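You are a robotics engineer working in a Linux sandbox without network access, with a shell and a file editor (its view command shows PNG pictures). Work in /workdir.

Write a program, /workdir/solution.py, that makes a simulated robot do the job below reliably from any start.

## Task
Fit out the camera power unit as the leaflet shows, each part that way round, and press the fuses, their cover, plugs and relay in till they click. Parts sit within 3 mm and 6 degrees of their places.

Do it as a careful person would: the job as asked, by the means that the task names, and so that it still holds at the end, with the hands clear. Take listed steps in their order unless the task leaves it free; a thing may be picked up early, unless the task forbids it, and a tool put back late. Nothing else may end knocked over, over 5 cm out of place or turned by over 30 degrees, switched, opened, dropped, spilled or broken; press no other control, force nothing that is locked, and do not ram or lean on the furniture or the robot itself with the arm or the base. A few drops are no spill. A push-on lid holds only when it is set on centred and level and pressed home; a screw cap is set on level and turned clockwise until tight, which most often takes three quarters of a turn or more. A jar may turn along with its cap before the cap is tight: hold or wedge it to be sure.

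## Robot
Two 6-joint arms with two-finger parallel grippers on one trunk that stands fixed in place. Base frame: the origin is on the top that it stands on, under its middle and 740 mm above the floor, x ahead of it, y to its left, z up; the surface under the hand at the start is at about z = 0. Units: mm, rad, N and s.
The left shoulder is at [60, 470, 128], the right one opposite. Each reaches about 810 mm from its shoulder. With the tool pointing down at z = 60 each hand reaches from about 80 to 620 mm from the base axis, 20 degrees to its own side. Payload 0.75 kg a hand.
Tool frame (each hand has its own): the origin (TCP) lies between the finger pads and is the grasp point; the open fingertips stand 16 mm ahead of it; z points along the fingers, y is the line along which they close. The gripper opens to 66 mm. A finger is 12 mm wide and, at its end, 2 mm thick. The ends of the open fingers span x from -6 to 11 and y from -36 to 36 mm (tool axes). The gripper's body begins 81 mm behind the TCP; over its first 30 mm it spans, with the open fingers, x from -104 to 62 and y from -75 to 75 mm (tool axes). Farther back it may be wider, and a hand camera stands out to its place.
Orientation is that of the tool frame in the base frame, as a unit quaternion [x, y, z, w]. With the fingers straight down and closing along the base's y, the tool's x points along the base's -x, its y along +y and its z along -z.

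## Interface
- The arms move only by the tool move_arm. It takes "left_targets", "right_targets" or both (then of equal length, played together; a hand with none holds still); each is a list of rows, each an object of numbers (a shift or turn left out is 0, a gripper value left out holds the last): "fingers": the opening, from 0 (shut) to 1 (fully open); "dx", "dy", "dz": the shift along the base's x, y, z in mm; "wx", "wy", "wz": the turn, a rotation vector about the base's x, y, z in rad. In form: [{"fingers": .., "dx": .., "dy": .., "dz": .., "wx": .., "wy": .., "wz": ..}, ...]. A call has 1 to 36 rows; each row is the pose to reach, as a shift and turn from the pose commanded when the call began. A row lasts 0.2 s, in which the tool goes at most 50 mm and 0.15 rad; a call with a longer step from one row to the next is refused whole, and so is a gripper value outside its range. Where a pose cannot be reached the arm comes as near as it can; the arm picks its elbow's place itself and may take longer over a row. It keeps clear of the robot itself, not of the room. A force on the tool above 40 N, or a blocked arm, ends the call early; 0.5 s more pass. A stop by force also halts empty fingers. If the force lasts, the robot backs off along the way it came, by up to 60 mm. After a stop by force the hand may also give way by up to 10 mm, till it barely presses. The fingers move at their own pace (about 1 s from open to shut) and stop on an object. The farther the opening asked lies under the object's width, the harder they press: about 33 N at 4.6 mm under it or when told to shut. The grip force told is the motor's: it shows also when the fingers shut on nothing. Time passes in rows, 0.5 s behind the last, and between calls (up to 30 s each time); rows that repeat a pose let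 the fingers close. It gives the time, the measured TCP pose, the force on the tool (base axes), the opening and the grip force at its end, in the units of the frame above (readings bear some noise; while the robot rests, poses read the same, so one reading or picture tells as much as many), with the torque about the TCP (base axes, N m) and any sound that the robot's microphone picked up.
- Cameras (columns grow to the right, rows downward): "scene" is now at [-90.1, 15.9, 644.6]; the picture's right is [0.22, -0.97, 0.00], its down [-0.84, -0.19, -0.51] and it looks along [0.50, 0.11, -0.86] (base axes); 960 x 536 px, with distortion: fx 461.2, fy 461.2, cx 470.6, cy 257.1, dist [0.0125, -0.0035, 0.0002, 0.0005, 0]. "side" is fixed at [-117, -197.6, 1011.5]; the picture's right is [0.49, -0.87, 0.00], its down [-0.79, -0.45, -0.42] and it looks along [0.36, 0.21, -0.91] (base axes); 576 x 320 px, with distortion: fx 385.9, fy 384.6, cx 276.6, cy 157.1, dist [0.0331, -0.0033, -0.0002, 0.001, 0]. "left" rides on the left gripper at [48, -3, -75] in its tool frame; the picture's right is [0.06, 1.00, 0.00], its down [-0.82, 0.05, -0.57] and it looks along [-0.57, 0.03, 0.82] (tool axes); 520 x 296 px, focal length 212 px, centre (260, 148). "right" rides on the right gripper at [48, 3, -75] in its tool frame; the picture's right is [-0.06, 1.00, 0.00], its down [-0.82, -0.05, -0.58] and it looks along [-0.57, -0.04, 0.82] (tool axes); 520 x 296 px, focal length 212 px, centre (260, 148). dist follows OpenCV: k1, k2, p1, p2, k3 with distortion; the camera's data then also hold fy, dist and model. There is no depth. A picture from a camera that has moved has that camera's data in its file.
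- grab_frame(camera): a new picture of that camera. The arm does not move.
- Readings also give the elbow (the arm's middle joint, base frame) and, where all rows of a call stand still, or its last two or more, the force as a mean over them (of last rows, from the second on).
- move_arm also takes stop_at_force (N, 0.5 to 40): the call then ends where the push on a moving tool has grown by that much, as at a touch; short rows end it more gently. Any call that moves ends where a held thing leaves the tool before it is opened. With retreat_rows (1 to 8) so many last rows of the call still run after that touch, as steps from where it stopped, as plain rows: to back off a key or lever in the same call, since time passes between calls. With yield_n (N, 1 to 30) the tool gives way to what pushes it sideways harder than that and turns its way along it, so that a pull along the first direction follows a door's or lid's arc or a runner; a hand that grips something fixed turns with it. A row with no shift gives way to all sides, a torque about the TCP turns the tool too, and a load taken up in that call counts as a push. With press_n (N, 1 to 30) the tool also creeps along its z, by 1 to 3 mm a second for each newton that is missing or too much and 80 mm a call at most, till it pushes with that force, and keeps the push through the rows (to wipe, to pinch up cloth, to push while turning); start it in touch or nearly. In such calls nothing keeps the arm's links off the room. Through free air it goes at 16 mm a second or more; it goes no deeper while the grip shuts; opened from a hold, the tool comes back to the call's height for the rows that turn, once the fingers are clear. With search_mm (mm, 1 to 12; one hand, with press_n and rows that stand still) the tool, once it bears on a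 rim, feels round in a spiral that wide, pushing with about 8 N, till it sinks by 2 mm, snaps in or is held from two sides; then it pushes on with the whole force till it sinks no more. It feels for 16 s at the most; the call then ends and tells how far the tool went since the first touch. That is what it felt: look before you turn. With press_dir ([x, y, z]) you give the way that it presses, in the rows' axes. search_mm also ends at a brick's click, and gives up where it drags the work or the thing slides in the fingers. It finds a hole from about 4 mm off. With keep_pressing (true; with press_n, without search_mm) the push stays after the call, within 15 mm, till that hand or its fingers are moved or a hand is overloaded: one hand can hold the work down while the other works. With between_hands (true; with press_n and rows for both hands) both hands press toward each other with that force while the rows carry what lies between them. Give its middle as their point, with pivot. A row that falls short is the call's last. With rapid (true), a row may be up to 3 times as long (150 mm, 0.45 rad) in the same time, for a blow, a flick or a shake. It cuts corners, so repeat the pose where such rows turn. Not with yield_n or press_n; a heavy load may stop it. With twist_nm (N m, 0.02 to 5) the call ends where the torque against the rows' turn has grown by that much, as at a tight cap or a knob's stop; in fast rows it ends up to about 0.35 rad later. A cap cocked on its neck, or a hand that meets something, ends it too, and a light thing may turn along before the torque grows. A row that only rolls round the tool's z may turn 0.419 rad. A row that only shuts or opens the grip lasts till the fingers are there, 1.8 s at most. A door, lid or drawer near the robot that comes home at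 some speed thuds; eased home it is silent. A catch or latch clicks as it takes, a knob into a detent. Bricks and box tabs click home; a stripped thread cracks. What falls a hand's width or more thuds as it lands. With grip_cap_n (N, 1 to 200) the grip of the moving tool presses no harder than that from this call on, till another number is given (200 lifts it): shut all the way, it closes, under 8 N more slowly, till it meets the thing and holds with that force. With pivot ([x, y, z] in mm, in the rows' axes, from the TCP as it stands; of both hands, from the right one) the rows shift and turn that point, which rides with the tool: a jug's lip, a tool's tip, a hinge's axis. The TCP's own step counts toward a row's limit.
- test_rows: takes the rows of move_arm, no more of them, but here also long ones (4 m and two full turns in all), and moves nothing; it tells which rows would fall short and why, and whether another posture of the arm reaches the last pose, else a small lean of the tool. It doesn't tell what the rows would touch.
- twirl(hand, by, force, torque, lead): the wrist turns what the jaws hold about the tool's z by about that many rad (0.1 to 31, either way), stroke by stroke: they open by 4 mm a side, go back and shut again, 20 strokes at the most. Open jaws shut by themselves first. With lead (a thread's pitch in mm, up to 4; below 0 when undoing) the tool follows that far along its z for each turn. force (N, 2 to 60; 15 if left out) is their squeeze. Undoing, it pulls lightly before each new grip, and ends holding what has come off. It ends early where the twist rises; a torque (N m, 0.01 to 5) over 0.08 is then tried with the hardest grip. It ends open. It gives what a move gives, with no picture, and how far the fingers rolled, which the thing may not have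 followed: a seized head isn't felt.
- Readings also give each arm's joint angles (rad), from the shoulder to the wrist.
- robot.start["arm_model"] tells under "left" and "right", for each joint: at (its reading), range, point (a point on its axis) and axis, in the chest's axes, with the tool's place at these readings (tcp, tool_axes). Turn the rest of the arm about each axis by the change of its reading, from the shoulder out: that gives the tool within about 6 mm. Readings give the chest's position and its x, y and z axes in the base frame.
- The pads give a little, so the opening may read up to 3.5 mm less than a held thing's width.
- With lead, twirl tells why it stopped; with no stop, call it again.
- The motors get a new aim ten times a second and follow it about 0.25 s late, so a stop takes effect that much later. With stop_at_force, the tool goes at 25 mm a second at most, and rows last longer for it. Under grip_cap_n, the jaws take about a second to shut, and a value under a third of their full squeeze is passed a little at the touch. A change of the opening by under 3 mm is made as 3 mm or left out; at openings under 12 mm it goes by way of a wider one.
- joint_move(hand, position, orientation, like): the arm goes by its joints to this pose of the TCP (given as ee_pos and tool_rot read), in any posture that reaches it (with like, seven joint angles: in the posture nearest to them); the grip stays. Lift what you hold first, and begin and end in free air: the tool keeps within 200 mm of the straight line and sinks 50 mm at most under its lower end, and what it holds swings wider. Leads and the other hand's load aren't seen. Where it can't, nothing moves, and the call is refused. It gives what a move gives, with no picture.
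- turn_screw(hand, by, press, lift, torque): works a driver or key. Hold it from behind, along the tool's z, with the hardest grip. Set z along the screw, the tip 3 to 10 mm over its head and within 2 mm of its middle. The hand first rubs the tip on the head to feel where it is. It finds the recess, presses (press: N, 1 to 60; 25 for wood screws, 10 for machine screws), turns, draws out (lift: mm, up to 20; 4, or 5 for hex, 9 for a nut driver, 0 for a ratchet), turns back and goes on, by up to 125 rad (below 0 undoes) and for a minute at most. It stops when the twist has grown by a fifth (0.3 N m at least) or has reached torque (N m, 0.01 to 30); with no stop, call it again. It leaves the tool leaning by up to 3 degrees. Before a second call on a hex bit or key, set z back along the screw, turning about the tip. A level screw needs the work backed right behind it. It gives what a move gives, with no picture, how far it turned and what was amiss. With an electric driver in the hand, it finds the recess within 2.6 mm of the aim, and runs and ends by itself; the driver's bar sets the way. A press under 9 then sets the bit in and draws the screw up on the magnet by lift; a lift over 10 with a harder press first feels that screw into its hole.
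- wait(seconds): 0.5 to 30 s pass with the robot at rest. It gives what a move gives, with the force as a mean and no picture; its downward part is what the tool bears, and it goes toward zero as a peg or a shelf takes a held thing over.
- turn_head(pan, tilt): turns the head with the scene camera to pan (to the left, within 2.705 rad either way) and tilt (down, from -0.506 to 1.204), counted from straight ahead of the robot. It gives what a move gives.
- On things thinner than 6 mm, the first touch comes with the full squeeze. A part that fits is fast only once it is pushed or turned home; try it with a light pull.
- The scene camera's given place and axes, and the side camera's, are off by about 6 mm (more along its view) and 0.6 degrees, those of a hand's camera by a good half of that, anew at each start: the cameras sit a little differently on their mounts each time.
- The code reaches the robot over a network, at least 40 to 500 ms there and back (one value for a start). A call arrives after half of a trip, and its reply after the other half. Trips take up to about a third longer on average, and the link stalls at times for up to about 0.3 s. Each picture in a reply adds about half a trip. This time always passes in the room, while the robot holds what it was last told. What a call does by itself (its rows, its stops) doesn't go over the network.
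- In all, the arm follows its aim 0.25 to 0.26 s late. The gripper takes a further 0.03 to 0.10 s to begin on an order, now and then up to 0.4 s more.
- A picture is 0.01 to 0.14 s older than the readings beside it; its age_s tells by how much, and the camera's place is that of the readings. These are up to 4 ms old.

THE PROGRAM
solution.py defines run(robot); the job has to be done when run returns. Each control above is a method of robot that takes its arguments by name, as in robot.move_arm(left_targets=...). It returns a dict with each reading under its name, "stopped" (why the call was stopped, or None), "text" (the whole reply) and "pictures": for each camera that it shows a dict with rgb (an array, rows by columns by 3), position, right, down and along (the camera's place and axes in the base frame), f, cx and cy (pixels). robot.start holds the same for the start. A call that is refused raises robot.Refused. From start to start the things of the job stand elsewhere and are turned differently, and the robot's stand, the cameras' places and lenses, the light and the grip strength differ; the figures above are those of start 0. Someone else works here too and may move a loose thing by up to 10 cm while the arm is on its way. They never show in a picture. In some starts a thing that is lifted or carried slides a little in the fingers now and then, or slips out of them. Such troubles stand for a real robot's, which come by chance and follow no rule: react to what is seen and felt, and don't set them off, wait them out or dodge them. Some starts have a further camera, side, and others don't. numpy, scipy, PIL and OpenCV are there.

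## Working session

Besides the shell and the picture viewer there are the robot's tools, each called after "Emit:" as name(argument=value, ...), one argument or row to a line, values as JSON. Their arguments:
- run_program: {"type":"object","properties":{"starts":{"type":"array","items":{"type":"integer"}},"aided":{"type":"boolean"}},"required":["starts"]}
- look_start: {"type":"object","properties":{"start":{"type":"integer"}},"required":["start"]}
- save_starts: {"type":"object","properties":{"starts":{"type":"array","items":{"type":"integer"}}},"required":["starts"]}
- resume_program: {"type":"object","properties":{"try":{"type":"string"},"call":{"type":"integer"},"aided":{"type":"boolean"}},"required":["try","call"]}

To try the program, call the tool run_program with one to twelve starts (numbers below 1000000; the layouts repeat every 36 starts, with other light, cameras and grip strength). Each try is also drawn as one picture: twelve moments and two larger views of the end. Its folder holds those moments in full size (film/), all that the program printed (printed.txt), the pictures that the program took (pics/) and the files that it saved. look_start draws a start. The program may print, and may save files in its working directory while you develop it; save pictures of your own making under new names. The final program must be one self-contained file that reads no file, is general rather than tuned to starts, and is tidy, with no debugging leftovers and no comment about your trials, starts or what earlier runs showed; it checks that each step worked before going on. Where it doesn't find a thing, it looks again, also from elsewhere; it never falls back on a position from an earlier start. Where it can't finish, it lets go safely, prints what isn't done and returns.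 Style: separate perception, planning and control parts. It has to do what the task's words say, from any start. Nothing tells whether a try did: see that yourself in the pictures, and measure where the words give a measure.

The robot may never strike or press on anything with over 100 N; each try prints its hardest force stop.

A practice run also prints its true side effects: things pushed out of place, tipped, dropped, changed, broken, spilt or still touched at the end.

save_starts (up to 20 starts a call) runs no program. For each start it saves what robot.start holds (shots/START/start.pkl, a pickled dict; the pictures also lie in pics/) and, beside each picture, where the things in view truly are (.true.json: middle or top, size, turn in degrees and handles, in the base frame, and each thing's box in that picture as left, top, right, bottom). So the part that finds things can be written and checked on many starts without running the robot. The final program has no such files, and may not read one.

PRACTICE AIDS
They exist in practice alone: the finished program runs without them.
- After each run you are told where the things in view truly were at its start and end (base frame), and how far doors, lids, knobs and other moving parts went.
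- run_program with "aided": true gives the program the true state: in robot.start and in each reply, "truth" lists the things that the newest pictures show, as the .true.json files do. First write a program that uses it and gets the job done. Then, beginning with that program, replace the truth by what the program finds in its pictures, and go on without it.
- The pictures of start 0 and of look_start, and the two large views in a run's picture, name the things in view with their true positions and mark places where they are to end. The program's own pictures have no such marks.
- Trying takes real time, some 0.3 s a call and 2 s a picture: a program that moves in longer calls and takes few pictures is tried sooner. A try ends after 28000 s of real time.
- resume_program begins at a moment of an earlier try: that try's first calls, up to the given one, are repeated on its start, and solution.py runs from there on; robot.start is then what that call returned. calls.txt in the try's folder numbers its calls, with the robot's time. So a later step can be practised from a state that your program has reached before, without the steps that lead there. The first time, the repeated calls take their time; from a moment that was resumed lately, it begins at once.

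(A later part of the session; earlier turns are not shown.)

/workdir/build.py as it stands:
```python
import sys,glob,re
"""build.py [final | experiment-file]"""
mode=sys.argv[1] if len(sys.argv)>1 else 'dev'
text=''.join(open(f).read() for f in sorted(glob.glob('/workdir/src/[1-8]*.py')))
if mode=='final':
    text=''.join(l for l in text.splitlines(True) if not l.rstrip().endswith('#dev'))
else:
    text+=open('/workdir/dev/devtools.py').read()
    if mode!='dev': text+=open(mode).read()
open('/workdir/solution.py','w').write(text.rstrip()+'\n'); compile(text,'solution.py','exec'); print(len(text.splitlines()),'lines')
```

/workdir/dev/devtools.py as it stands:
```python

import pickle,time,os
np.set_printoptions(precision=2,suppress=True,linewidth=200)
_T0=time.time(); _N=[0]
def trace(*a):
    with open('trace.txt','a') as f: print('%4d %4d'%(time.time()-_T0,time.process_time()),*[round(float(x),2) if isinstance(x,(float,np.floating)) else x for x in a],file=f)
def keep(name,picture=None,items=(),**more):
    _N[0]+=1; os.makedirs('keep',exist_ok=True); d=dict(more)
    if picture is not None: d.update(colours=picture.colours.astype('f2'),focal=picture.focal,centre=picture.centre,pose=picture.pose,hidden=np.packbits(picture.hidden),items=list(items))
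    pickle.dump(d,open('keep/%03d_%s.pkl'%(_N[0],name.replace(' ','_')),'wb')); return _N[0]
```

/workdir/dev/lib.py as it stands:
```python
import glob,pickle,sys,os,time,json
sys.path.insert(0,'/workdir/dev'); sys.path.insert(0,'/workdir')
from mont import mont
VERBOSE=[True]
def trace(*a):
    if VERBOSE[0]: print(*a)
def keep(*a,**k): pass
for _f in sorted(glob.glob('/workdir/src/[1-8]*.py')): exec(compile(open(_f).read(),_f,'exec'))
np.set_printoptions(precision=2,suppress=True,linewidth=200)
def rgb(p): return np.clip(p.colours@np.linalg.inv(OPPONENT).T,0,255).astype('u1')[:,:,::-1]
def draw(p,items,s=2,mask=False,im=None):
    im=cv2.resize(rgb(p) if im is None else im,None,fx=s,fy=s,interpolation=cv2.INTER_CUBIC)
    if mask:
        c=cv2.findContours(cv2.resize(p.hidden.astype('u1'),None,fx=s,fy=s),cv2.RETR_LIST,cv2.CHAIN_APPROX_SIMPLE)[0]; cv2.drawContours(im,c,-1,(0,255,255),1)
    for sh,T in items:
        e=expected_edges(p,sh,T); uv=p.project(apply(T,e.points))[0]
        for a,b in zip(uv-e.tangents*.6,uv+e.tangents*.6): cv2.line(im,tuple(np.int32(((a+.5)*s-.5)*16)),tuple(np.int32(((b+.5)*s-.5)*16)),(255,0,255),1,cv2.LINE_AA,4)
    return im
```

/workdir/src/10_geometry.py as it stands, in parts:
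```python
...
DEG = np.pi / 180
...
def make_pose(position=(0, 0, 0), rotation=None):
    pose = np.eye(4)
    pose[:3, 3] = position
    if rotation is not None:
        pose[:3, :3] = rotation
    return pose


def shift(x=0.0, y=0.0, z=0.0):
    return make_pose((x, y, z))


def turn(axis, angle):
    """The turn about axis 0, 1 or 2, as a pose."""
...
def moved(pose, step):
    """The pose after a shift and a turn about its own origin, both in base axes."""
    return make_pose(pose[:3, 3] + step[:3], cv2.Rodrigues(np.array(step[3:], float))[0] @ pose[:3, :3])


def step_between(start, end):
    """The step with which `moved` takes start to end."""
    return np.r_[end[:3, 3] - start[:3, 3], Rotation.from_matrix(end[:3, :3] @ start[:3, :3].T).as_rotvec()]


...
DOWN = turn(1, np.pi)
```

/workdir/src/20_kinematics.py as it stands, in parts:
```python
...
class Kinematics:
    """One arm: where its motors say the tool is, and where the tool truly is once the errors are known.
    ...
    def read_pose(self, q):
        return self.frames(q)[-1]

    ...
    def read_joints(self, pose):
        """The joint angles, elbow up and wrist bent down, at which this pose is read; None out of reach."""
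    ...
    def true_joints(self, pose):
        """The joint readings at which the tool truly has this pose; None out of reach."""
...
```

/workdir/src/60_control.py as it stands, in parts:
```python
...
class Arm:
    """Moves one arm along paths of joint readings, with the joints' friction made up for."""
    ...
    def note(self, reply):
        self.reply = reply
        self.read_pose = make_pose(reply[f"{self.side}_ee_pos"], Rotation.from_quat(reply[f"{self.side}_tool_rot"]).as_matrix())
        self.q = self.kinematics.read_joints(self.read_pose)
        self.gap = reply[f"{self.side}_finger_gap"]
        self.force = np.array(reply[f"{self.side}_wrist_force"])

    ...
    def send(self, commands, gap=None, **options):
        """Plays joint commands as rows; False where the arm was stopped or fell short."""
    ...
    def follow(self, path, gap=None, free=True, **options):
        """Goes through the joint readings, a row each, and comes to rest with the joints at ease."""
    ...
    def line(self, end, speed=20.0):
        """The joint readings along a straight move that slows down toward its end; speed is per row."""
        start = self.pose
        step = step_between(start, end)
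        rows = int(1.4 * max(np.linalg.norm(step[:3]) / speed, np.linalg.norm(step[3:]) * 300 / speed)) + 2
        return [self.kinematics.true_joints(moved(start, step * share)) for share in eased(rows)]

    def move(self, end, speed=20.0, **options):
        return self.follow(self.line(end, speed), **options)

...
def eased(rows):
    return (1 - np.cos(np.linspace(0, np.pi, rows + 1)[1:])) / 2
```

Emit:
run_program(
  starts=[12,13],
  aided=true,
)

```text
start 12: the program ran to its end; ended at 134 s after 90 calls; force stops 0; side effects: none; picture: runs/009_start12/film.png
truly, at the start (base frame, mm): supply module middle [113.0, 267.0, 17.0], turned 62.0 degrees; backup battery middle [335.0, 313.0, 26.0], turned -82.0 degrees; purple fuse middle [299.0, -64.0, 9.0], turned 26.0 degrees; pink fuse middle [156.0, 148.0, 3.0], turned 86.0 degrees; orange fuse middle [88.0, -131.0, 3.0], turned -118.0 degrees; red fuse middle [461.0, 121.0, 3.0], turned -90.0 degrees; output plug middle [151.0, 3.0, 6.0], turned 27.0 degrees; output plug middle [456.0, -108.0, 6.0], turned -168.0 degrees; output plug middle [118.0, -291.0, 6.0], turned 155.0 degrees; output plug middle [550.0, -159.0, 6.0], turned -7.0 degrees; blue relay middle [483.0, 54.0, 14.0], turned -15.0 degrees; fuse cover middle [443.0, 358.0, 14.0], turned -129.0 degrees; fuse stand middle [307.0, -134.0, 8.0], turned -77.0 degrees; power unit chassis middle [313.0, 100.0, 11.0], turned -90.0 degrees; leaflet middle [637.0, 100.0, 133.0], turned -90.0 degrees; sealing ring middle [380.0, -376.0, 18.0], turned -90.0 degrees
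truly, at the end (base frame, mm): supply module middle [113.0, 267.0, 17.0], turned 62.0 degrees; backup battery middle [335.0, 313.0, 26.0], turned -82.0 degrees; purple fuse middle [299.0, -64.0, 9.0], turned 26.0 degrees; pink fuse middle [156.0, 148.0, 3.0], turned 86.0 degrees; orange fuse middle [88.0, -131.0, 3.0], turned -118.0 degrees; red fuse middle [461.0, 121.0, 3.0], turned -90.0 degrees; output plug middle [151.0, 3.0, 6.0], turned 27.0 degrees; output plug middle [456.0, -108.0, 6.0], turned -168.0 degrees; output plug middle [118.0, -291.0, 6.0], turned 155.0 degrees; output plug middle [550.0, -159.0, 6.0], turned -7.0 degrees; blue relay middle [483.0, 54.0, 14.0], turned -15.0 degrees; fuse cover middle [443.0, 358.0, 14.0], turned -129.0 degrees; power unit chassis middle [313.0, 100.0, 11.0], turned -90.0 degrees; fuse stand middle [307.0, -134.0, 8.0], turned -77.0 degrees; leaflet middle [637.0, 100.0, 133.0], turned -90.0 degrees; sealing ring middle [380.0, -376.0, 18.0], turned -90.0 degrees

start 13: the program ran to its end; ended at 133 s after 90 calls; force stops 0; side effects: none; picture: runs/009_start13/film.png
truly, at the start (base frame, mm): supply module middle [45.0, 310.0, 17.0], turned -86.0 degrees; backup battery middle [272.0, 303.0, 26.0], turned -18.0 degrees; purple fuse middle [160.0, -237.0, 3.0], turned 150.0 degrees; pink fuse middle [210.0, -183.0, 3.0], turned 90.0 degrees; orange fuse middle [138.0, -32.0, 3.0], turned -165.0 degrees; red fuse middle [220.0, -134.0, 3.0], turned 26.0 degrees; output plug middle [158.0, 13.0, 6.0], turned -115.0 degrees; output plug middle [443.0, 9.0, 6.0], turned 27.0 degrees; output plug middle [80.0, -72.0, 6.0], turned 43.0 degrees; output plug middle [381.0, -59.0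, 9.0], turned 69.0 degrees; blue relay middle [374.0, 278.0, 14.0], turned -84.0 degrees; fuse cover middle [412.0, 380.0, 14.0], turned -157.0 degrees; fuse stand middle [315.0, -131.0, 8.0], turned -92.0 degrees; power unit chassis middle [313.0, 100.0, 11.0], turned -90.0 degrees; sensor board middle [296.0, -376.0, 23.0], turned -90.0 degrees; sealing ring middle [380.0, -376.0, 18.0], turned -90.0 degrees
truly, at the end (base frame, mm): supply module middle [45.0, 310.0, 17.0], turned -86.0 degrees; backup battery middle [272.0, 303.0, 26.0], turned -18.0 degrees; purple fuse middle [160.0, -237.0, 3.0], turned 150.0 degrees; pink fuse middle [210.0, -183.0, 3.0], turned 90.0 degrees; orange fuse middle [138.0, -32.0, 3.0], turned -165.0 degrees; red fuse middle [220.0, -134.0, 3.0], turned 26.0 degrees; output plug middle [158.0, 13.0, 6.0], turned -115.0 degrees; output plug middle [443.0, 9.0, 6.0], turned 27.0 degrees; output plug middle [80.0, -72.0, 6.0], turned 43.0 degrees; output plug middle [381.0, -59.0, 9.0], turned 69.0 degrees; blue relay middle [374.0, 278.0, 14.0], turned -84.0 degrees; fuse cover middle [412.0, 380.0, 14.0], turned -157.0 degrees; power unit chassis middle [313.0, 100.0, 11.0], turned -90.0 degrees; fuse stand middle [315.0, -131.0, 8.0], turned -92.0 degrees; leaflet middle [591.0, 96.0, 133.0], turned -88.0 degrees; sensor board middle [296.0, -376.0, 23.0], turned -90.0 degrees
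```

```bash
cd /workdir; python3 - <<'E'
import pickle,numpy as np
np.set_printoptions(precision=1,suppress=True,linewidth=200)
try:
    import matplotlib; matplotlib.use('Agg'); import matplotlib.pyplot as plt
except Exception as e: print(e); plt=None
import cv2
im=np.full((800,1500,3),255,'u1')
for r,s in enumerate((12,13)):
    q0,log=pickle.load(open(f'runs/009_start{s}/log.pkl','rb'))
    for j in range(6):
        ox,oy=250*j+125,400*r+200; sc=5/[1,2,1.5,1,1,1][j]
        cv2.line(im,(ox-110,oy+110),(ox+110,oy-110),(200,200,200))
        pts=[(int(ox+l[1][-1][j]*sc),int(oy-l[2][j]*sc)) for l in log if l[0] in('start','ramp','hold')]
        cv2.polylines(im,[np.array(pts)],False,(255,0,0),1,cv2.LINE_AA)
        for p in pts: cv2.circle(im,p,2,(0,0,255),-1)
    print(s,q0)
    for l in log:
        if l[0] in('big','jump','dither') or l[0]=='hold' and s==12: print(l[0],l[2]-l[1][-1],l[5] if s==12 else '')
    J=np.array([l[3] for l in log])[:,[0,1,3,4,5,6]]
    print([np.unique(np.round(J[:,j]*1e3))[:9].astype(int).tolist() for j in(0,1)])
    print('ik-joints',np.std([l[2]-(J[i]-q0)*1e3 for i,l in enumerate(log)],0))
cv2.imwrite('view/a.png',im)
E
```

```text
No module named 'matplotlib'
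12 [0.7 0.  2.2 1.  0.6 1.5]
hold [-2.  32.9  9.9  0.8  2.5 -3.3] [ 0.6 -1.1 -9.4]
hold [-2.9 33.   8.7  2.8  3.  -6.9] [ 0.7 -2.  -7.7]
hold [-1.5 30.4  8.3 -0.2  1.1 -3. ] [ 1.8 -2.2 -7. ]
hold [-1.4 29.4  7.9  0.6  0.6 -3.3] [ 2.3 -1.  -8.3]
hold [-1.3 28.9  6.8 -0.5  1.  -0.2] [ 1.6 -2.3 -7.4]
big [-3.4  1.2 -0.7 -2.   2.  -5.2] [-1.  -0.8  4.4]
big [ 2.8 30.1 11.5 -5.4  3.5  4.2] [ 1.2 -1.4 -9.2]
big [-2.2  3.3 -2.5  2.2 -8.2 -2.2] [1.3 0.4 3.4]
big [ 3.5 35.5  8.3 -3.   0.8  4.3] [-0.3 -0.8 -8.8]
big [ 0.5  2.5 -2.6  0.5 -9.8 -5.8] [-1.3 -1.2  3.5]
big [ 6.  29.2 11.6 -6.1 -1.7  9.4] [ 2.  -1.7 -7.9]
big [-0.2 -4.6  0.1 -9.6 -5.1  6.3] [ 0.8 -0.7  4.1]
big [ 2.  35.2 10.   4.   0.7 -1.7] [ 3.4 -1.9 -6.6]
jump [  1.4   4.4   0.7   9.6 -11.2  -6.9] [ 2.1 -1.3  4.7]
jump [-3.4 29.6  9.2 -3.7 10.5  4.5] [ 0.   0.  -8.7]
jump [-3.6 -6.4  3.  -2.8 -6.  -3.3] [ 2.5 -1.   4.4]
jump [ 0.2 26.2 14.8 -1.1  6.9  4. ] [-0.3 -1.4 -8. ]
jump [-2.4 -7.   7.9 -3.3 -7.  -1.8] [ 2.5 -1.7  2.9]
jump [  1.   24.9  15.4 -10.4   8.8  10.3] [ 0.5 -0.2 -8.5]
dither [ 0.2 16.4  0.8 -5.9 -1.   2.9] [ 3.6 -2.2  0.7]
dither [-2.3 11.7  5.  -2.3  2.  -4.4] [-2.4  0.3 -0.3]
dither [ -0.1  16.9  -3.5 -13.4   4.    7. ] [ 3.4 -4.  -1.6]
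dither [-0.9 17.4  1.2 -8.9  0.9  2.8] [ 2.5  0.3 -0.1]
dither [ -3.1  11.    5.8 -12.7   0.3  13. ] [-1.7  0.5 -4.2]
dither [ -2.8  15.6   7.3   6.   -1.7 -10.8] [-1.5  0.5 -1.2]
dither [ 3.8 16.1  4.1 -0.7 -0.6 -2.7] [-6.6  3.1 -3. ]
dither [  3.6  12.4   5.6 -10.1  -2.1   8.5] [-5.9  2.7 -3.5]
[[658, 660, 661, 663, 665, 667, 670, 674, 677], [33, 35, 38, 40, 42, 44, 45, 49, 51]]
ik-joints [0.8 0.9 1.  1.5 1.5 1.7]
13 [0.7 0.  2.2 1.  0.6 1.5]
big [-0.6 -0.3 -0.5 -6.8 -8.6  2.8] 
big [ 4.  38.3  7.7 -1.7  1.4  4.9] 
big [ 0.4 -2.2  0.8 -5.2 -3.3  0. ] 
big [  5.   35.    7.9 -14.3   2.2  17.4] 
big [-0.9  0.7 -2.8 -8.6 -3.3  9.2] 
big [  0.5  35.7  16.    8.6  -3.  -11.6] 
big [-3.1 -3.   2.1 -5.6 -6.5 -6. ] 
big [ -6.2  34.7  15.    6.5   5.7 -14.4] 
jump [-2.8 13.5 -8.8 -2.1 -4.  -6.4] 
jump [  6.3  35.    7.3 -12.9   5.1  12.6] 
jump [-4.5  6.7 -8.4 -3.9 -4.1 -6.2] 
jump [ -7.2  39.1  14.1   6.8   7.7 -14.2] 
jump [ -7.   -4.   10.1   3.3  -4.7 -15.6] 
jump [-0.1 27.  23.6  8.6  3.8 -6.4] 
dither [ 0.9 12.1 11.9 -0.8 -2.1 -9. ] 
dither [-3.4 10.5  7.  -5.9  1.2 -0.1] 
dither [-5.9 18.5  7.3 -2.4  0.1 -6.6] 
dither [  0.1  15.8   8.6 -12.1  -2.    8.2] 
dither [ 4.3  9.8 10.4 -1.2 -4.  -2. ] 
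dither [-1.4 16.9  3.5  0.4 -1.3 -8.5] 
dither [ 2.1 15.7  7.2  4.7 -3.2 -7.5] 
dither [-3.1 18.4  3.9 -8.6  3.5  1.4] 
[[651, 653, 658, 660, 661, 663, 665, 667, 670], [33, 35, 37, 40, 42, 44, 45, 47, 51]]
ik-joints [0.8 0.8 1.  1.9 1.2 2. ]
```

View /workdir/view/a.png

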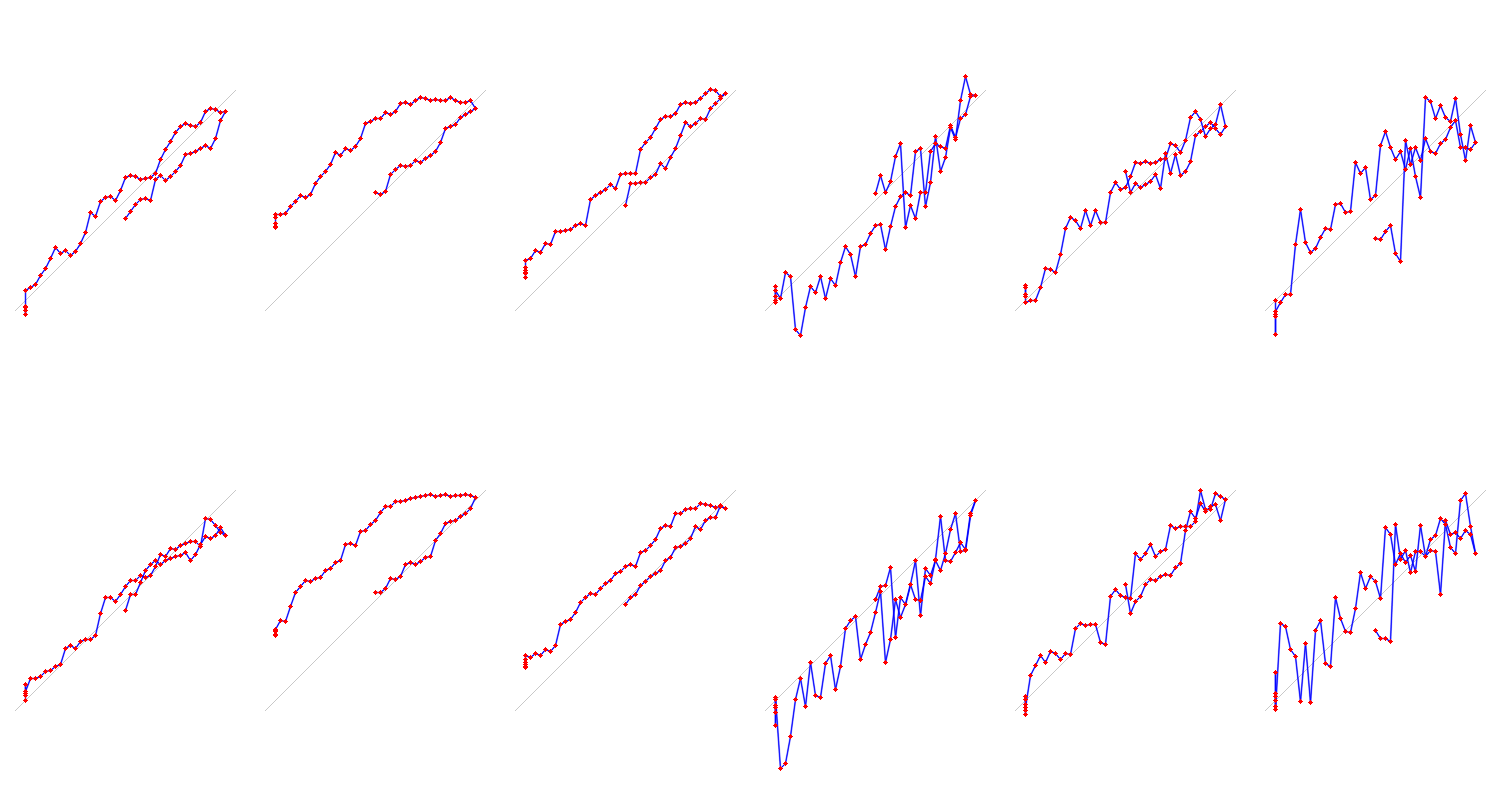

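```bash
cd /workdir; python3 - <<'E'
import sys; sys.path.insert(0,'dev')
from lib import *
np.set_printoptions(precision=1)
q0,log=pickle.load(open(f'runs/009_start13/log.pkl','rb')); k=Kinematics('left')
for l in log[24:66:1]:
    if l[0] in('ramp','hold'):
        c=k.read_pose(q0+l[1][-1]*1e-3); J=(np.array(l[3])[[0,1,3,4,5,6]]-q0)*1e3
        print(int(l[1][-1][0]),'jr',J-l[1][-1],'ik-jr',l[2]-J,'cart',step_between(c,l[7])*[1,1,1,1e3,1e3,1e3])
E
```

```text
16 jr [-0.9 10.7  4.5  2.3  2.  -9.8] ik-jr [ 1.3 -0.7  0.1 -1.   0.   3. ] cart [-2.3  1.3 -4.9  7.9  9.2 -6. ]
15 jr [-3.9 12.7  6.  -0.7  7.  -5.8] ik-jr [-0.4 -1.2  0.6 -0.1 -0.2  1.3] cart [-2.4  3.  -6.1 11.  16.  -4. ]
14 jr [-2.9 14.7  7.5 -1.7  1.  -2.8] ik-jr [ 0.5 -0.3 -1.1 -3.   0.6  3.8] cart [-2.2  3.1 -7.6 15.9 15.7 -1.1]
13 jr [-1.9 16.7  8.  -3.7  2.   0.2] ik-jr [ 0.6 -0.8  0.  -3.4 -0.3  3. ] cart [-3.1  3.5 -8.8 19.3 18.5 -2.1]
12 jr [-0.9 18.7  9.5 -0.7  3.  -2.8] ik-jr [ 0.2 -1.2 -0.4 -3.4 -0.3  3.6] cart [-3.8  3.4 -9.5 19.1 21.3 -3.1]
11 jr [-1.9 20.7 11.  -1.7  4.  -3.8] ik-jr [ 1.8 -0.5 -1.7 -4.4 -0.2  5. ] cart [ -4.4   3.6 -10.7  22.   23.6  -5.5]
10 jr [-0.9 22.7 10.5 -2.7  3.  -2.8] ik-jr [ 1.  -0.7  0.6 -1.1  1.4  1.4] cart [ -5.1   3.7 -11.7  22.7  26.3  -6.4]
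9 jr [ 0.1 22.7 10.  -6.7  4.   2.2] ik-jr [ 1.1  0.7 -1.4 -5.4  1.9  3.8] cart [ -5.2   3.7 -12.1  27.   27.3  -8.4]
8 jr [ 1.1 24.7 10.5 -0.7  2.  -3.8] ik-jr [-0.4  0.5 -0.1  0.5  0.   1.5] cart [ -4.7   3.2 -12.5  22.4  27.5  -3.9]
7 jr [ 2.1 26.7 12.  -1.7  3.  -0.8] ik-jr [ 0.  -0.3 -1.1 -2.2 -0.3  2.7] cart [ -5.5   3.4 -13.4  25.8  30.3  -4.9]
6 jr [ 0.1 28.7  9.5 -3.7  4.  -3.8] ik-jr [ 0.6 -0.9 -0.2 -3.2 -1.2  5.4] cart [ -4.7   3.7 -13.8  27.3  28.6  -5.8]
5 jr [-0.9 30.7 11.  -0.7  5.  -2.8] ik-jr [ 0.8 -1.2 -2.  -7.8  1.   7.2] cart [ -5.1   3.9 -14.4  28.9  33.2  -6. ]
4 jr [ 0.1 30.7  9.5 -1.7  6.   2.2] ik-jr [ 0.3  0.9 -0.7 -2.1 -0.7  0.9] cart [ -5.1   3.4 -14.8  27.4  35.6  -3.8]
3 jr [ 1.1 31.7 11.  -7.7  7.   4.2] ik-jr [ 0.8 -0.3 -1.4 -3.1 -1.9  5.9] cart [ -5.8   3.8 -15.6  32.1  37.1  -4.4]
2 jr [ 2.1 33.7  8.5 -8.7  8.   5.2] ik-jr [-0.1 -0.2 -1.6 -5.7 -0.7  7.3] cart [ -5.6   3.6 -15.8  33.6  38.   -6.3]
1 jr [ 3.1 33.7  8.   1.3  0.  -1.8] ik-jr [-0.2 -0.6  1.  -0.7 -0.7  1.1] cart [ -4.7   2.5 -15.3  26.2  32.   -2.6]
0 jr [ 2.1 31.7  9.5  0.3 -1.  -0.8] ik-jr [ 0.7  0.1  0.5 -2.7  1.4  4.4] cart [ -5.1   2.9 -15.4  27.8  34.   -1.8]
-1 jr [ 2.1 32.7 11.  -0.7  2.   0.2] ik-jr [-0.1 -0.3 -0.9 -4.7 -0.1  5.4] cart [ -5.2   3.3 -15.9  29.8  35.4  -2.4]
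-2 jr [ 1.1 32.7 12.5 -4.7  3.   1.2] ik-jr [ 0.7 -0.7 -1.5 -2.3  1.1  3. ] cart [ -5.8   3.7 -16.1  30.9  35.9  -5.6]
-3 jr [ 2.1 32.7 11.  -6.7  4.   5.2] ik-jr [ 1.3  0.6 -0.7 -2.1 -0.4  3.4] cart [ -6.1   3.3 -16.6  32.4  37.9  -4.8]
-4 jr [ 5.1 31.7 10.5  1.3 -4.  -0.8] ik-jr [-0.7 -1.9  0.4 -0.5 -1.   3.2] cart [ -4.5   2.3 -14.8  25.4  29.7   1.1]
-5 jr [ 2.1 33.7 10.   2.3 -3.  -2.8] ik-jr [ 0.3 -1.2  1.  -1.4 -0.4  1.3] cart [ -4.3   2.8 -15.9  26.9  30.7  -0.8]
-6 jr [ 0.1 33.7 11.5  1.3  0.  -1.8] ik-jr [-1.2  0.6 -0.7 -1.1  1.   1.4] cart [ -4.1   3.6 -16.6  27.9  35.9   0.3]
-7 jr [-0.9 30.7 12.  -4.7  3.  -0.8] ik-jr [-0.  -1.   0.5 -1.6 -0.9  4. ] cart [ -4.7   4.3 -15.9  29.9  33.7  -2. ]
-8 jr [ 0.1 32.7 13.5 -7.7  2.   5.2] ik-jr [-0.  -1.8 -0.8 -2.1  1.   3.3] cart [ -5.2   4.4 -16.7  32.7  37.   -1.7]
-9 jr [ 1.1 30.7 15.   0.3  3.  -7.8] ik-jr [-0.4 -0.1 -2.2 -2.4  1.2  3.5] cart [ -5.6   3.6 -16.   28.   33.4  -8. ]
-10 jr [ 0.1 32.7 10.5 -1.7  4.  -2.8] ik-jr [ 0.1 -0.8  0.7 -1.   0.4  0.1] cart [ -5.1   3.4 -16.1  28.2  34.1  -6.8]
-11 jr [ 1.1 31.7 11.  -5.7  2.   3.2] ik-jr [ 0.7 -0.6 -0.4 -2.8 -1.9  3.7] cart [ -4.5   3.4 -16.1  30.8  33.1  -1.9]
-12 jr [ 2.1 33.7 12.5 -6.7  1.   5.2] ik-jr [ 0.1 -1.2 -0.9 -0.5  0.3  0.7] cart [ -5.2   3.4 -16.9  31.5  35.9  -3. ]
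-13 jr [ 0.1 33.7 12.   1.3  2.  -8.8] ik-jr [ 0.1 -0.2  0.1 -0.9 -1.   1.4] cart [ -4.5   3.3 -16.9  28.1  31.9  -6.2]
-14 jr [ 1.1 35.7  8.5 -2.7  3.   1.2] ik-jr [-0.5 -0.  -1.1 -4.6  0.3  4.1] cart [ -4.    2.9 -16.9  30.8  36.3  -3.3]
-15 jr [  0.1  35.7   8.    5.3   4.  -10.8] ik-jr [ 0.8 -0.3 -1.  -6.   0.7  5.5] cart [ -4.1   2.1 -16.2  26.6  33.1  -8.4]
-16 jr [ 1.1 35.7  9.5  0.3  5.  -0.8] ik-jr [ 0.6 -0.8 -0.4 -4.2 -1.4  5.5] cart [ -4.7   2.6 -17.   29.1  38.5  -2.8]
-17 jr [ 2.1 32.7 11.  -5.7  6.   0.2] ik-jr [-0.5 -1.1 -2.3 -4.7 -0.   7. ] cart [ -4.9   2.9 -16.1  30.7  35.8  -6.4]
-18 jr [  1.1  27.7  10.5 -12.7   5.   10.2] ik-jr [ 1.1 -0.1  0.5 -1.9 -0.1  2.5] cart [ -5.4   3.5 -15.6  32.1  35.2  -4.7]
-19 jr [  2.1  29.7  12.  -11.7   4.   11.2] ik-jr [ 1.3 -0.  -0.8 -3.  -0.1  3.1] cart [ -5.6   3.3 -16.5  33.4  37.2  -4. ]
-20 jr [ 1.1 28.7 11.5 -0.7  0.  -1.8] ik-jr [ 0.7 -0.4  1.8  1.3 -1.4 -0.2] cart [ -4.5   2.8 -15.6  25.3  30.8  -2. ]
-20 jr [ 1.1 28.7 11.5 -0.7  0.  -1.8] ik-jr [ 2.  -1.4  0.6 -4.3 -2.9  7.3] cart [ -4.3   2.7 -15.2  27.1  30.   -0.1]
-20 jr [ 1.1 26.7 11.5 -0.7 -2.  -1.8] ik-jr [ 0.3  1.2 -0.3  0.9  1.   0.6] cart [ -3.9   2.5 -14.8  24.   29.5  -1.5]
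-20 jr [ 1.1 26.7 11.5 -0.7 -2.  -1.8] ik-jr [-0.1  0.8 -1.4 -0.9  2.2  2.5] cart [ -3.7   2.5 -14.4  24.   29.5  -1.5]
-20 jr [ 1.1 24.7 11.5 -0.7 -2.  -1.8] ik-jr [ 0.3  1.1 -0.7 -1.7 -0.1  3. ] cart [ -3.5   2.6 -14.   24.   26.8  -0.5]
-20 jr [ 0.1 24.7 11.5  1.3 -2.  -1.8] ik-jr [-0.2  1.4 -1.8 -2.5  2.6  1.7] cart [ -3.3   2.6 -13.7  22.7  28.1  -1.1]
```

```bash
cd /workdir; python3 - <<'E'
p='src/60_control.py'; s=open(p).read()
s=s.replace('''        self.reply = reply
''','''        self.reply = reply
        trace_text(reply)  #dev
''')
open(p,'w').write(s)
E
cat >> dev/devtools.py <<'E'
def trace_text(reply):
    odd=[l for l in reply.get('text','').splitlines() if not l.startswith(('clock','left_','right_','chest','head pan','left joints allow','right joints allow'))]
    if odd: trace('TEXT',' | '.join(odd)[:500])
E
echo "def trace_text(r): pass" >> dev/lib.py
cat > dev/e7.py <<'E'

def run(robot):
    L=Arm(robot,'left'); rng=np.random.default_rng(0); k=L.kinematics; log=[]
    trace('start',step_between(make_pose(L.read_pose[:3,3])@DOWN,L.read_pose)*1e3)
    L.move(shift(300,470,250)@DOWN,40); trace('park',(L.q-k.read_joints(L.aim))*1e3)
    base=shift(297,150,60)@turn(2,np.pi/2)@turn(1,40*DEG)@DOWN
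    q=k.true_joints(base); L.follow([L.q+(q-L.q)*t for t in eased(25)]); trace('arrive',(L.q-k.read_joints(L.aim))*1e3)
    def jm(T): L.note(robot.joint_move(hand='left',position=T[:3,3].tolist(),orientation=Rotation.from_matrix(T[:3,:3]).as_quat().tolist())); L.aim=T
    jm(base); q0=k.read_joints(base); trace('jm',(L.q-q0)*1e3)
    def rec(kind):
        J=np.array(L.reply['left_joint angles'])[[0,1,3,4,5,6]]; log.append((kind,(J-k.read_joints(L.aim))*1e3,(L.q-k.read_joints(L.aim))*1e3,L.reply['clock']))
    def rows(kind,R):
        L.note(robot.move_arm(left_targets=[dict(zip(('dx','dy','dz','wx','wy','wz'),map(float,r))) for r in R])); L.aim=moved(L.aim,np.array(R[-1],float)); rec(kind)
    for d in(.02,.1,.4,1.5):
        for i in range(10): rows('z%.2f'%d,[[0,0,d*(-1)**i,0,0,0]])
    for i in range(10): rows('creep',[[.04*(j+1),0,0,0,0,0] for j in range(10)])
    for i in range(10): rows('rot',[[0,0,0,0,0,.002*(-1)**i]])
    for i in range(10): jm(shift(0,0,i%2)@base); rec('jm')
    for i in range(10): rows('loop',[[0,0,1,0,0,0],[0,0,0,0,0,0]])
    for i in range(6): rows('long',[[0,0,1.5*(-1)**i,0,0,0]]*10)
    pickle.dump(log,open('log.pkl','wb'))
E
python3 build.py dev/e7.py
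```

```text
732 lines
```

Emit:
run_program(
  starts=[1],
  aided=true,
)

```text
start 1: the program ran to its end; ended at 118 s after 89 calls; force stops 0; side effects: none; picture: runs/010_start1/film.png
truly, at the start (base frame, mm): supply module middle [250.0, 389.0, 17.0], turned 155.0 degrees; backup battery middle [125.0, 2.0, 26.0], turned 4.0 degrees; purple fuse middle [481.0, -242.0, 3.0], turned 131.0 degrees; pink fuse middle [249.0, -210.0, 6.0], turned -84.0 degrees; orange fuse middle [361.0, -206.0, 6.0], turned 1.0 degrees; red fuse middle [424.0, -159.0, 3.0], turned -32.0 degrees; output plug middle [182.0, -187.0, 6.0], turned -123.0 degrees; output plug middle [99.0, -121.0, 6.0], turned -77.0 degrees; output plug middle [163.0, -130.0, 6.0], turned -87.0 degrees; output plug middle [524.0, -204.0, 6.0], turned 21.0 degrees; blue relay middle [503.0, 165.0, 14.0], turned 145.0 degrees; fuse cover middle [419.0, 331.0, 14.0], turned -70.0 degrees; power unit chassis middle [313.0, 100.0, 11.0], turned -90.0 degrees; fuse stand middle [302.0, -126.0, 8.0], turned -91.0 degrees; sealing ring middle [380.0, -376.0, 18.0], turned -90.0 degrees; sensor board middle [296.0, -376.0, 23.0], turned -90.0 degrees
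truly, at the end (base frame, mm): supply module middle [250.0, 389.0, 17.0], turned 155.0 degrees; backup battery middle [125.0, 2.0, 26.0], turned 4.0 degrees; purple fuse middle [481.0, -242.0, 3.0], turned 131.0 degrees; pink fuse middle [249.0, -210.0, 6.0], turned -84.0 degrees; orange fuse middle [361.0, -206.0, 6.0], turned 1.0 degrees; red fuse middle [424.0, -159.0, 3.0], turned -32.0 degrees; output plug middle [182.0, -187.0, 6.0], turned -123.0 degrees; output plug middle [99.0, -121.0, 6.0], turned -77.0 degrees; output plug middle [163.0, -130.0, 6.0], turned -87.0 degrees; output plug middle [524.0, -204.0, 6.0], turned 21.0 degrees; blue relay middle [503.0, 165.0, 14.0], turned 145.0 degrees; fuse cover middle [419.0, 331.0, 14.0], turned -70.0 degrees; power unit chassis middle [313.0, 100.0, 11.0], turned -90.0 degrees; fuse stand middle [302.0, -126.0, 8.0], turned -91.0 degrees; sealing ring middle [380.0, -376.0, 18.0], turned -90.0 degrees; sensor board middle [296.0, -376.0, 23.0], turned -90.0 degrees
```

```bash
cd /workdir; cat runs/010_start1/trace.txt | cut -c1-400 | head -20; python3 - <<'E'
import pickle,numpy as np,itertools
log=pickle.load(open('runs/010_start1/log.pkl','rb'))
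for k,g in itertools.groupby(log,key=lambda l:l[0]):
    g=list(g); J=np.array([l[1] for l in g]); print(k,'dt %.1f'%np.diff([l[3] for l in g]).mean(),'waist',J[:,0].round().astype(int),'roll',J[:,3].round().astype(int),'pitch',J[:,4].round().astype(int))
E
```

```text
   0    0 start [ 0.  0.  0. 12. 10.  0.]
   2    0 park [-22.9   -8.14 -20.05  20.23  25.17 -22.89]
   5    0 arrive [ 12.79 -20.85   6.44 -86.31  -4.99 103.06]
   6    0 jm [  6.42  -0.11  12.16 -16.38  -4.42  14.04]
z0.02 dt 0.9 waist [1 1 1 1 1 1 1 1 1 1] roll [-10  -8  -8  -8  -8  -8  -8  -8  -8  -8] pitch [0 0 0 0 1 1 1 1 1 1]
z0.10 dt 0.9 waist [ 1  1  1  1  1 -1 -1 -1 -1 -1] roll [-8 -8 -8 -8 -8 -8 -8 -8 -8 -8] pitch [1 1 1 1 1 1 1 1 1 1]
z0.40 dt 0.9 waist [-1 -1 -1 -1 -1 -1 -1 -1 -1 -1] roll [-6 -8 -6 -8 -6 -8 -6 -8 -6 -8] pitch [0 1 0 1 2 3 2 3 2 3]
z1.50 dt 0.9 waist [-1 -1 -1 -1 -1 -1 -1 -1 -1 -1] roll [ -5 -10  -5 -12  -5 -12  -5 -12  -5 -12] pitch [1 3 1 3 1 3 1 3 1 3]
creep dt 2.7 waist [0 1 0 0 1 2 1 1 1 2] roll [-11 -11 -10 -10  -7  -5  -4  -3  -5  -4] pitch [2 2 3 2 2 1 0 0 1 0]
rot dt 0.9 waist [2 2 0 0 0 0 0 0 0 0] roll [-5 -4 -7 -6 -7 -6 -7 -6 -7 -6] pitch [2 0 2 0 2 1 3 1 3 1]
jm dt 0.9 waist [-5 -3 -3 -3 -3 -3 -3 -3 -3 -3] roll [-10  -6 -10  -6  -8  -4  -8  -4  -8  -4] pitch [8 6 8 6 7 5 7 5 7 3]
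loop dt 1.1 waist [-3 -3 -3 -3 -3 -3 -3 -3 -1 -3] roll [-8 -8 -9 -9 -9 -9 -9 -9 -9 -9] pitch [3 3 3 3 3 3 3 3 3 3]
long dt 2.7 waist [-1 -3 -1 -3 -3 -1] roll [ -2  -9  -2  -9  -4 -11] pitch [3 5 3 5 3 5]
```

```bash
cd /workdir; cat > dev/e7.py <<'E'

def run(robot):
    L=Arm(robot,'left'); rng=np.random.default_rng(0); k=L.kinematics; log=[]
    L.move(shift(300,300,200)@DOWN,40)
    base=shift(297,150,80)@turn(2,np.pi/2)@turn(1,40*DEG)@DOWN
    def jm(T): L.note(robot.joint_move(hand='left',position=T[:3,3].tolist(),orientation=Rotation.from_matrix(T[:3,:3]).as_quat().tolist())); L.aim=T
    jm(base); q0=k.read_joints(base); trace('jm',(L.q-q0)*1e3)
    def rec(kind):
        J=np.array(L.reply['left_joint angles'])[[0,1,3,4,5,6]]; log.append((kind,(J-k.read_joints(L.aim))*1e3,(L.q-k.read_joints(L.aim))*1e3,L.reply['clock']))
    def rows(kind,R):
        L.note(robot.move_arm(left_targets=[dict(zip(('dx','dy','dz','wx','wy','wz'),map(float,r))) for r in R])); L.aim=moved(L.aim,np.array(R[-1],float)); rec(kind)
    for i in range(14): rows('zalt',[[0,0,1.5*(-1)**i,0,0,0]])
    for i in range(14): rows('zup',[[0,0,1.5,0,0,0]])
    for i in range(14): rows('xrun',[[1.,0,0,0,0,0]])
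    for i in range(14): rows('wz',[[0,0,0,0,0,.005]])
    for i in range(14): rows('wx',[[0,0,0,.005,0,0]])
    q=k.read_joints(L.aim)
    for i in range(14): q=q+np.array([1,2,1.5,1,1,1])*-1e-3; L.send([q]); rec('ramp')
    for i in range(14): L.send([q+np.array([1,2,1.5,1,1,1])*-1e-3*(i%2)]); rec('rampalt')
    for i in range(14): L.send([q+np.array([1,2,1.5,1,1,1])*-2e-2*(i%2)]*3); rec('bigalt')
    for i in range(14): rows('zbig',[[0,0,15*(-1)**i,0,0,0]]*3)
    pickle.dump(log,open('log.pkl','wb'))
E
python3 build.py dev/e7.py
```

```text
733 lines
```

Emit:
run_program(
  starts=[13],
  aided=true,
)

```text
start 13: the program ran to its end; ended at 126 s after 128 calls; force stops 0; side effects: none; picture: runs/011_start13/film.png
truly, at the start (base frame, mm): supply module middle [45.0, 310.0, 17.0], turned -86.0 degrees; backup battery middle [272.0, 303.0, 26.0], turned -18.0 degrees; purple fuse middle [160.0, -237.0, 3.0], turned 150.0 degrees; pink fuse middle [210.0, -183.0, 3.0], turned 90.0 degrees; orange fuse middle [138.0, -32.0, 3.0], turned -165.0 degrees; red fuse middle [220.0, -134.0, 3.0], turned 26.0 degrees; output plug middle [158.0, 13.0, 6.0], turned -115.0 degrees; output plug middle [443.0, 9.0, 6.0], turned 27.0 degrees; output plug middle [80.0, -72.0, 6.0], turned 43.0 degrees; output plug middle [381.0, -59.0, 9.0], turned 69.0 degrees; blue relay middle [374.0, 278.0, 14.0], turned -84.0 degrees; fuse cover middle [412.0, 380.0, 14.0], turned -157.0 degrees; fuse stand middle [315.0, -131.0, 8.0], turned -92.0 degrees; power unit chassis middle [313.0, 100.0, 11.0], turned -90.0 degrees; sensor board middle [296.0, -376.0, 23.0], turned -90.0 degrees; sealing ring middle [380.0, -376.0, 18.0], turned -90.0 degrees
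truly, at the end (base frame, mm): supply module middle [45.0, 310.0, 17.0], turned -86.0 degrees; backup battery middle [272.0, 303.0, 26.0], turned -18.0 degrees; purple fuse middle [160.0, -237.0, 3.0], turned 150.0 degrees; pink fuse middle [210.0, -183.0, 3.0], turned 90.0 degrees; orange fuse middle [138.0, -32.0, 3.0], turned -165.0 degrees; red fuse middle [220.0, -134.0, 3.0], turned 26.0 degrees; output plug middle [158.0, 13.0, 6.0], turned -115.0 degrees; output plug middle [443.0, 9.0, 6.0], turned 27.0 degrees; output plug middle [80.0, -72.0, 6.0], turned 43.0 degrees; output plug middle [381.0, -59.0, 9.0], turned 69.0 degrees; blue relay middle [374.0, 278.0, 14.0], turned -84.0 degrees; fuse cover middle [412.0, 380.0, 14.0], turned -157.0 degrees; power unit chassis middle [313.0, 100.0, 11.0], turned -90.0 degrees; fuse stand middle [315.0, -131.0, 8.0], turned -92.0 degrees; leaflet middle [591.0, 96.0, 133.0], turned -88.0 degrees; sensor board middle [296.0, -376.0, 23.0], turned -90.0 degrees
```

```bash
cd /workdir; cat runs/011_start13/trace.txt | cut -c1-400 | head -5; python3 - <<'E'
import pickle,numpy as np,itertools
np.set_printoptions(linewidth=250)
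log=pickle.load(open('runs/011_start13/log.pkl','rb'))
for k,g in itertools.groupby(log,key=lambda l:l[0]):
    g=list(g); J=np.array([l[1] for l in g]); print(k,'waist',J[:,0].round().astype(int),'roll',J[:,3].round().astype(int),'pitch',J[:,4].round().astype(int))
E
```

```text
   3    0 jm [ -0.67  -2.18  -5.31 -17.4    5.48   5.52]
zalt waist [2 2 2 2 4 4 4 4 4 4 4 4 1 1] roll [ -6 -12  -4  -9  -6 -12  -6 -10  -6 -12  -6 -12  -8 -10] pitch [ 0  1 -2 -1 -4 -1 -4 -1 -4 -1 -4 -1 -2  1]
zup waist [ 1  1  1  1  1  1  1  1 -1 -1 -1 -1 -1 -1] roll [-4 -5 -6 -7 -4 -5 -3 -3  7  5  4  4  3  1] pitch [-2 -5 -4 -4 -5 -5 -6 -5 -6 -6 -5 -3 -2 -1]
xrun waist [ 1  1  1  2  2  0  1 -3 -1 -2  0  2  4  2] roll [2 2 3 3 3 3 4 4 3 3 2 2 1 1] pitch [-3 -4 -4 -5 -2 -4 -4 -4 -4 -2 -3 -5 -6 -5]
wz waist [ 0  1  2  1  0 -2  0 -1 -3 -2 -3 -5 -6 -2] roll [ 1  0 -6  1  1 -3 -7 -7 -1 -7  1  3  5  8] pitch [ 1 -2 -1  0  0  4 -1  3  2  3  2  4  7  1]
wx waist [ 0 -2 -1 -3 -3 -1 -3 -2 -2 -2 -4  1 -1 -3] roll [ 0  9 -4  5  6  1 12 11  6  1 11 -9  2 12] pitch [  0   0  -1  -2  -3  -4  -5  -6  -7  -6  -8  -8 -10 -11]
ramp waist [-2 -1  0  1  0 -1  0  1  0  1  1  2  1  2] roll [ 13   0   1  -7  -6   2  -5  -4  -7  -2  -1 -11   1  -4] pitch [-8 -3 -2  0  1  4  5  4  5  3  4  1  2 -3]
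rampalt waist [2 3 2 3 2 3 2 3 2 3 2 3 2 3] roll [ -5  -6  -7  -6  -7  -8 -11 -10 -11 -10  -9  -8  -9  -8] pitch [-3 -2 -3 -2 -3  1  0  1  0  1  0  1  0  1]
bigalt waist [  2   4   4   3  12  13   9   6   0   4  -3  -4 -12  -3] roll [ -9  -3 -14   4  -9  -5  -2  -8 -11 -12  -4   2 -12 -10] pitch [  0   8  -3   1 -10  -8 -16   4  -2  10  -5  10   9  11]
zbig waist [-3 -3 -1 -1 -1 -1 -1 -1 -1 -1 -1 -1  1  4] roll [ -8 -13 -10 -13  -4  -6  -3 -10  -3 -13  -6 -13  -6 -13] pitch [ 1  8 -3  8 -4  3 -6  4 -4  6 -4  4 -8 -1]
```

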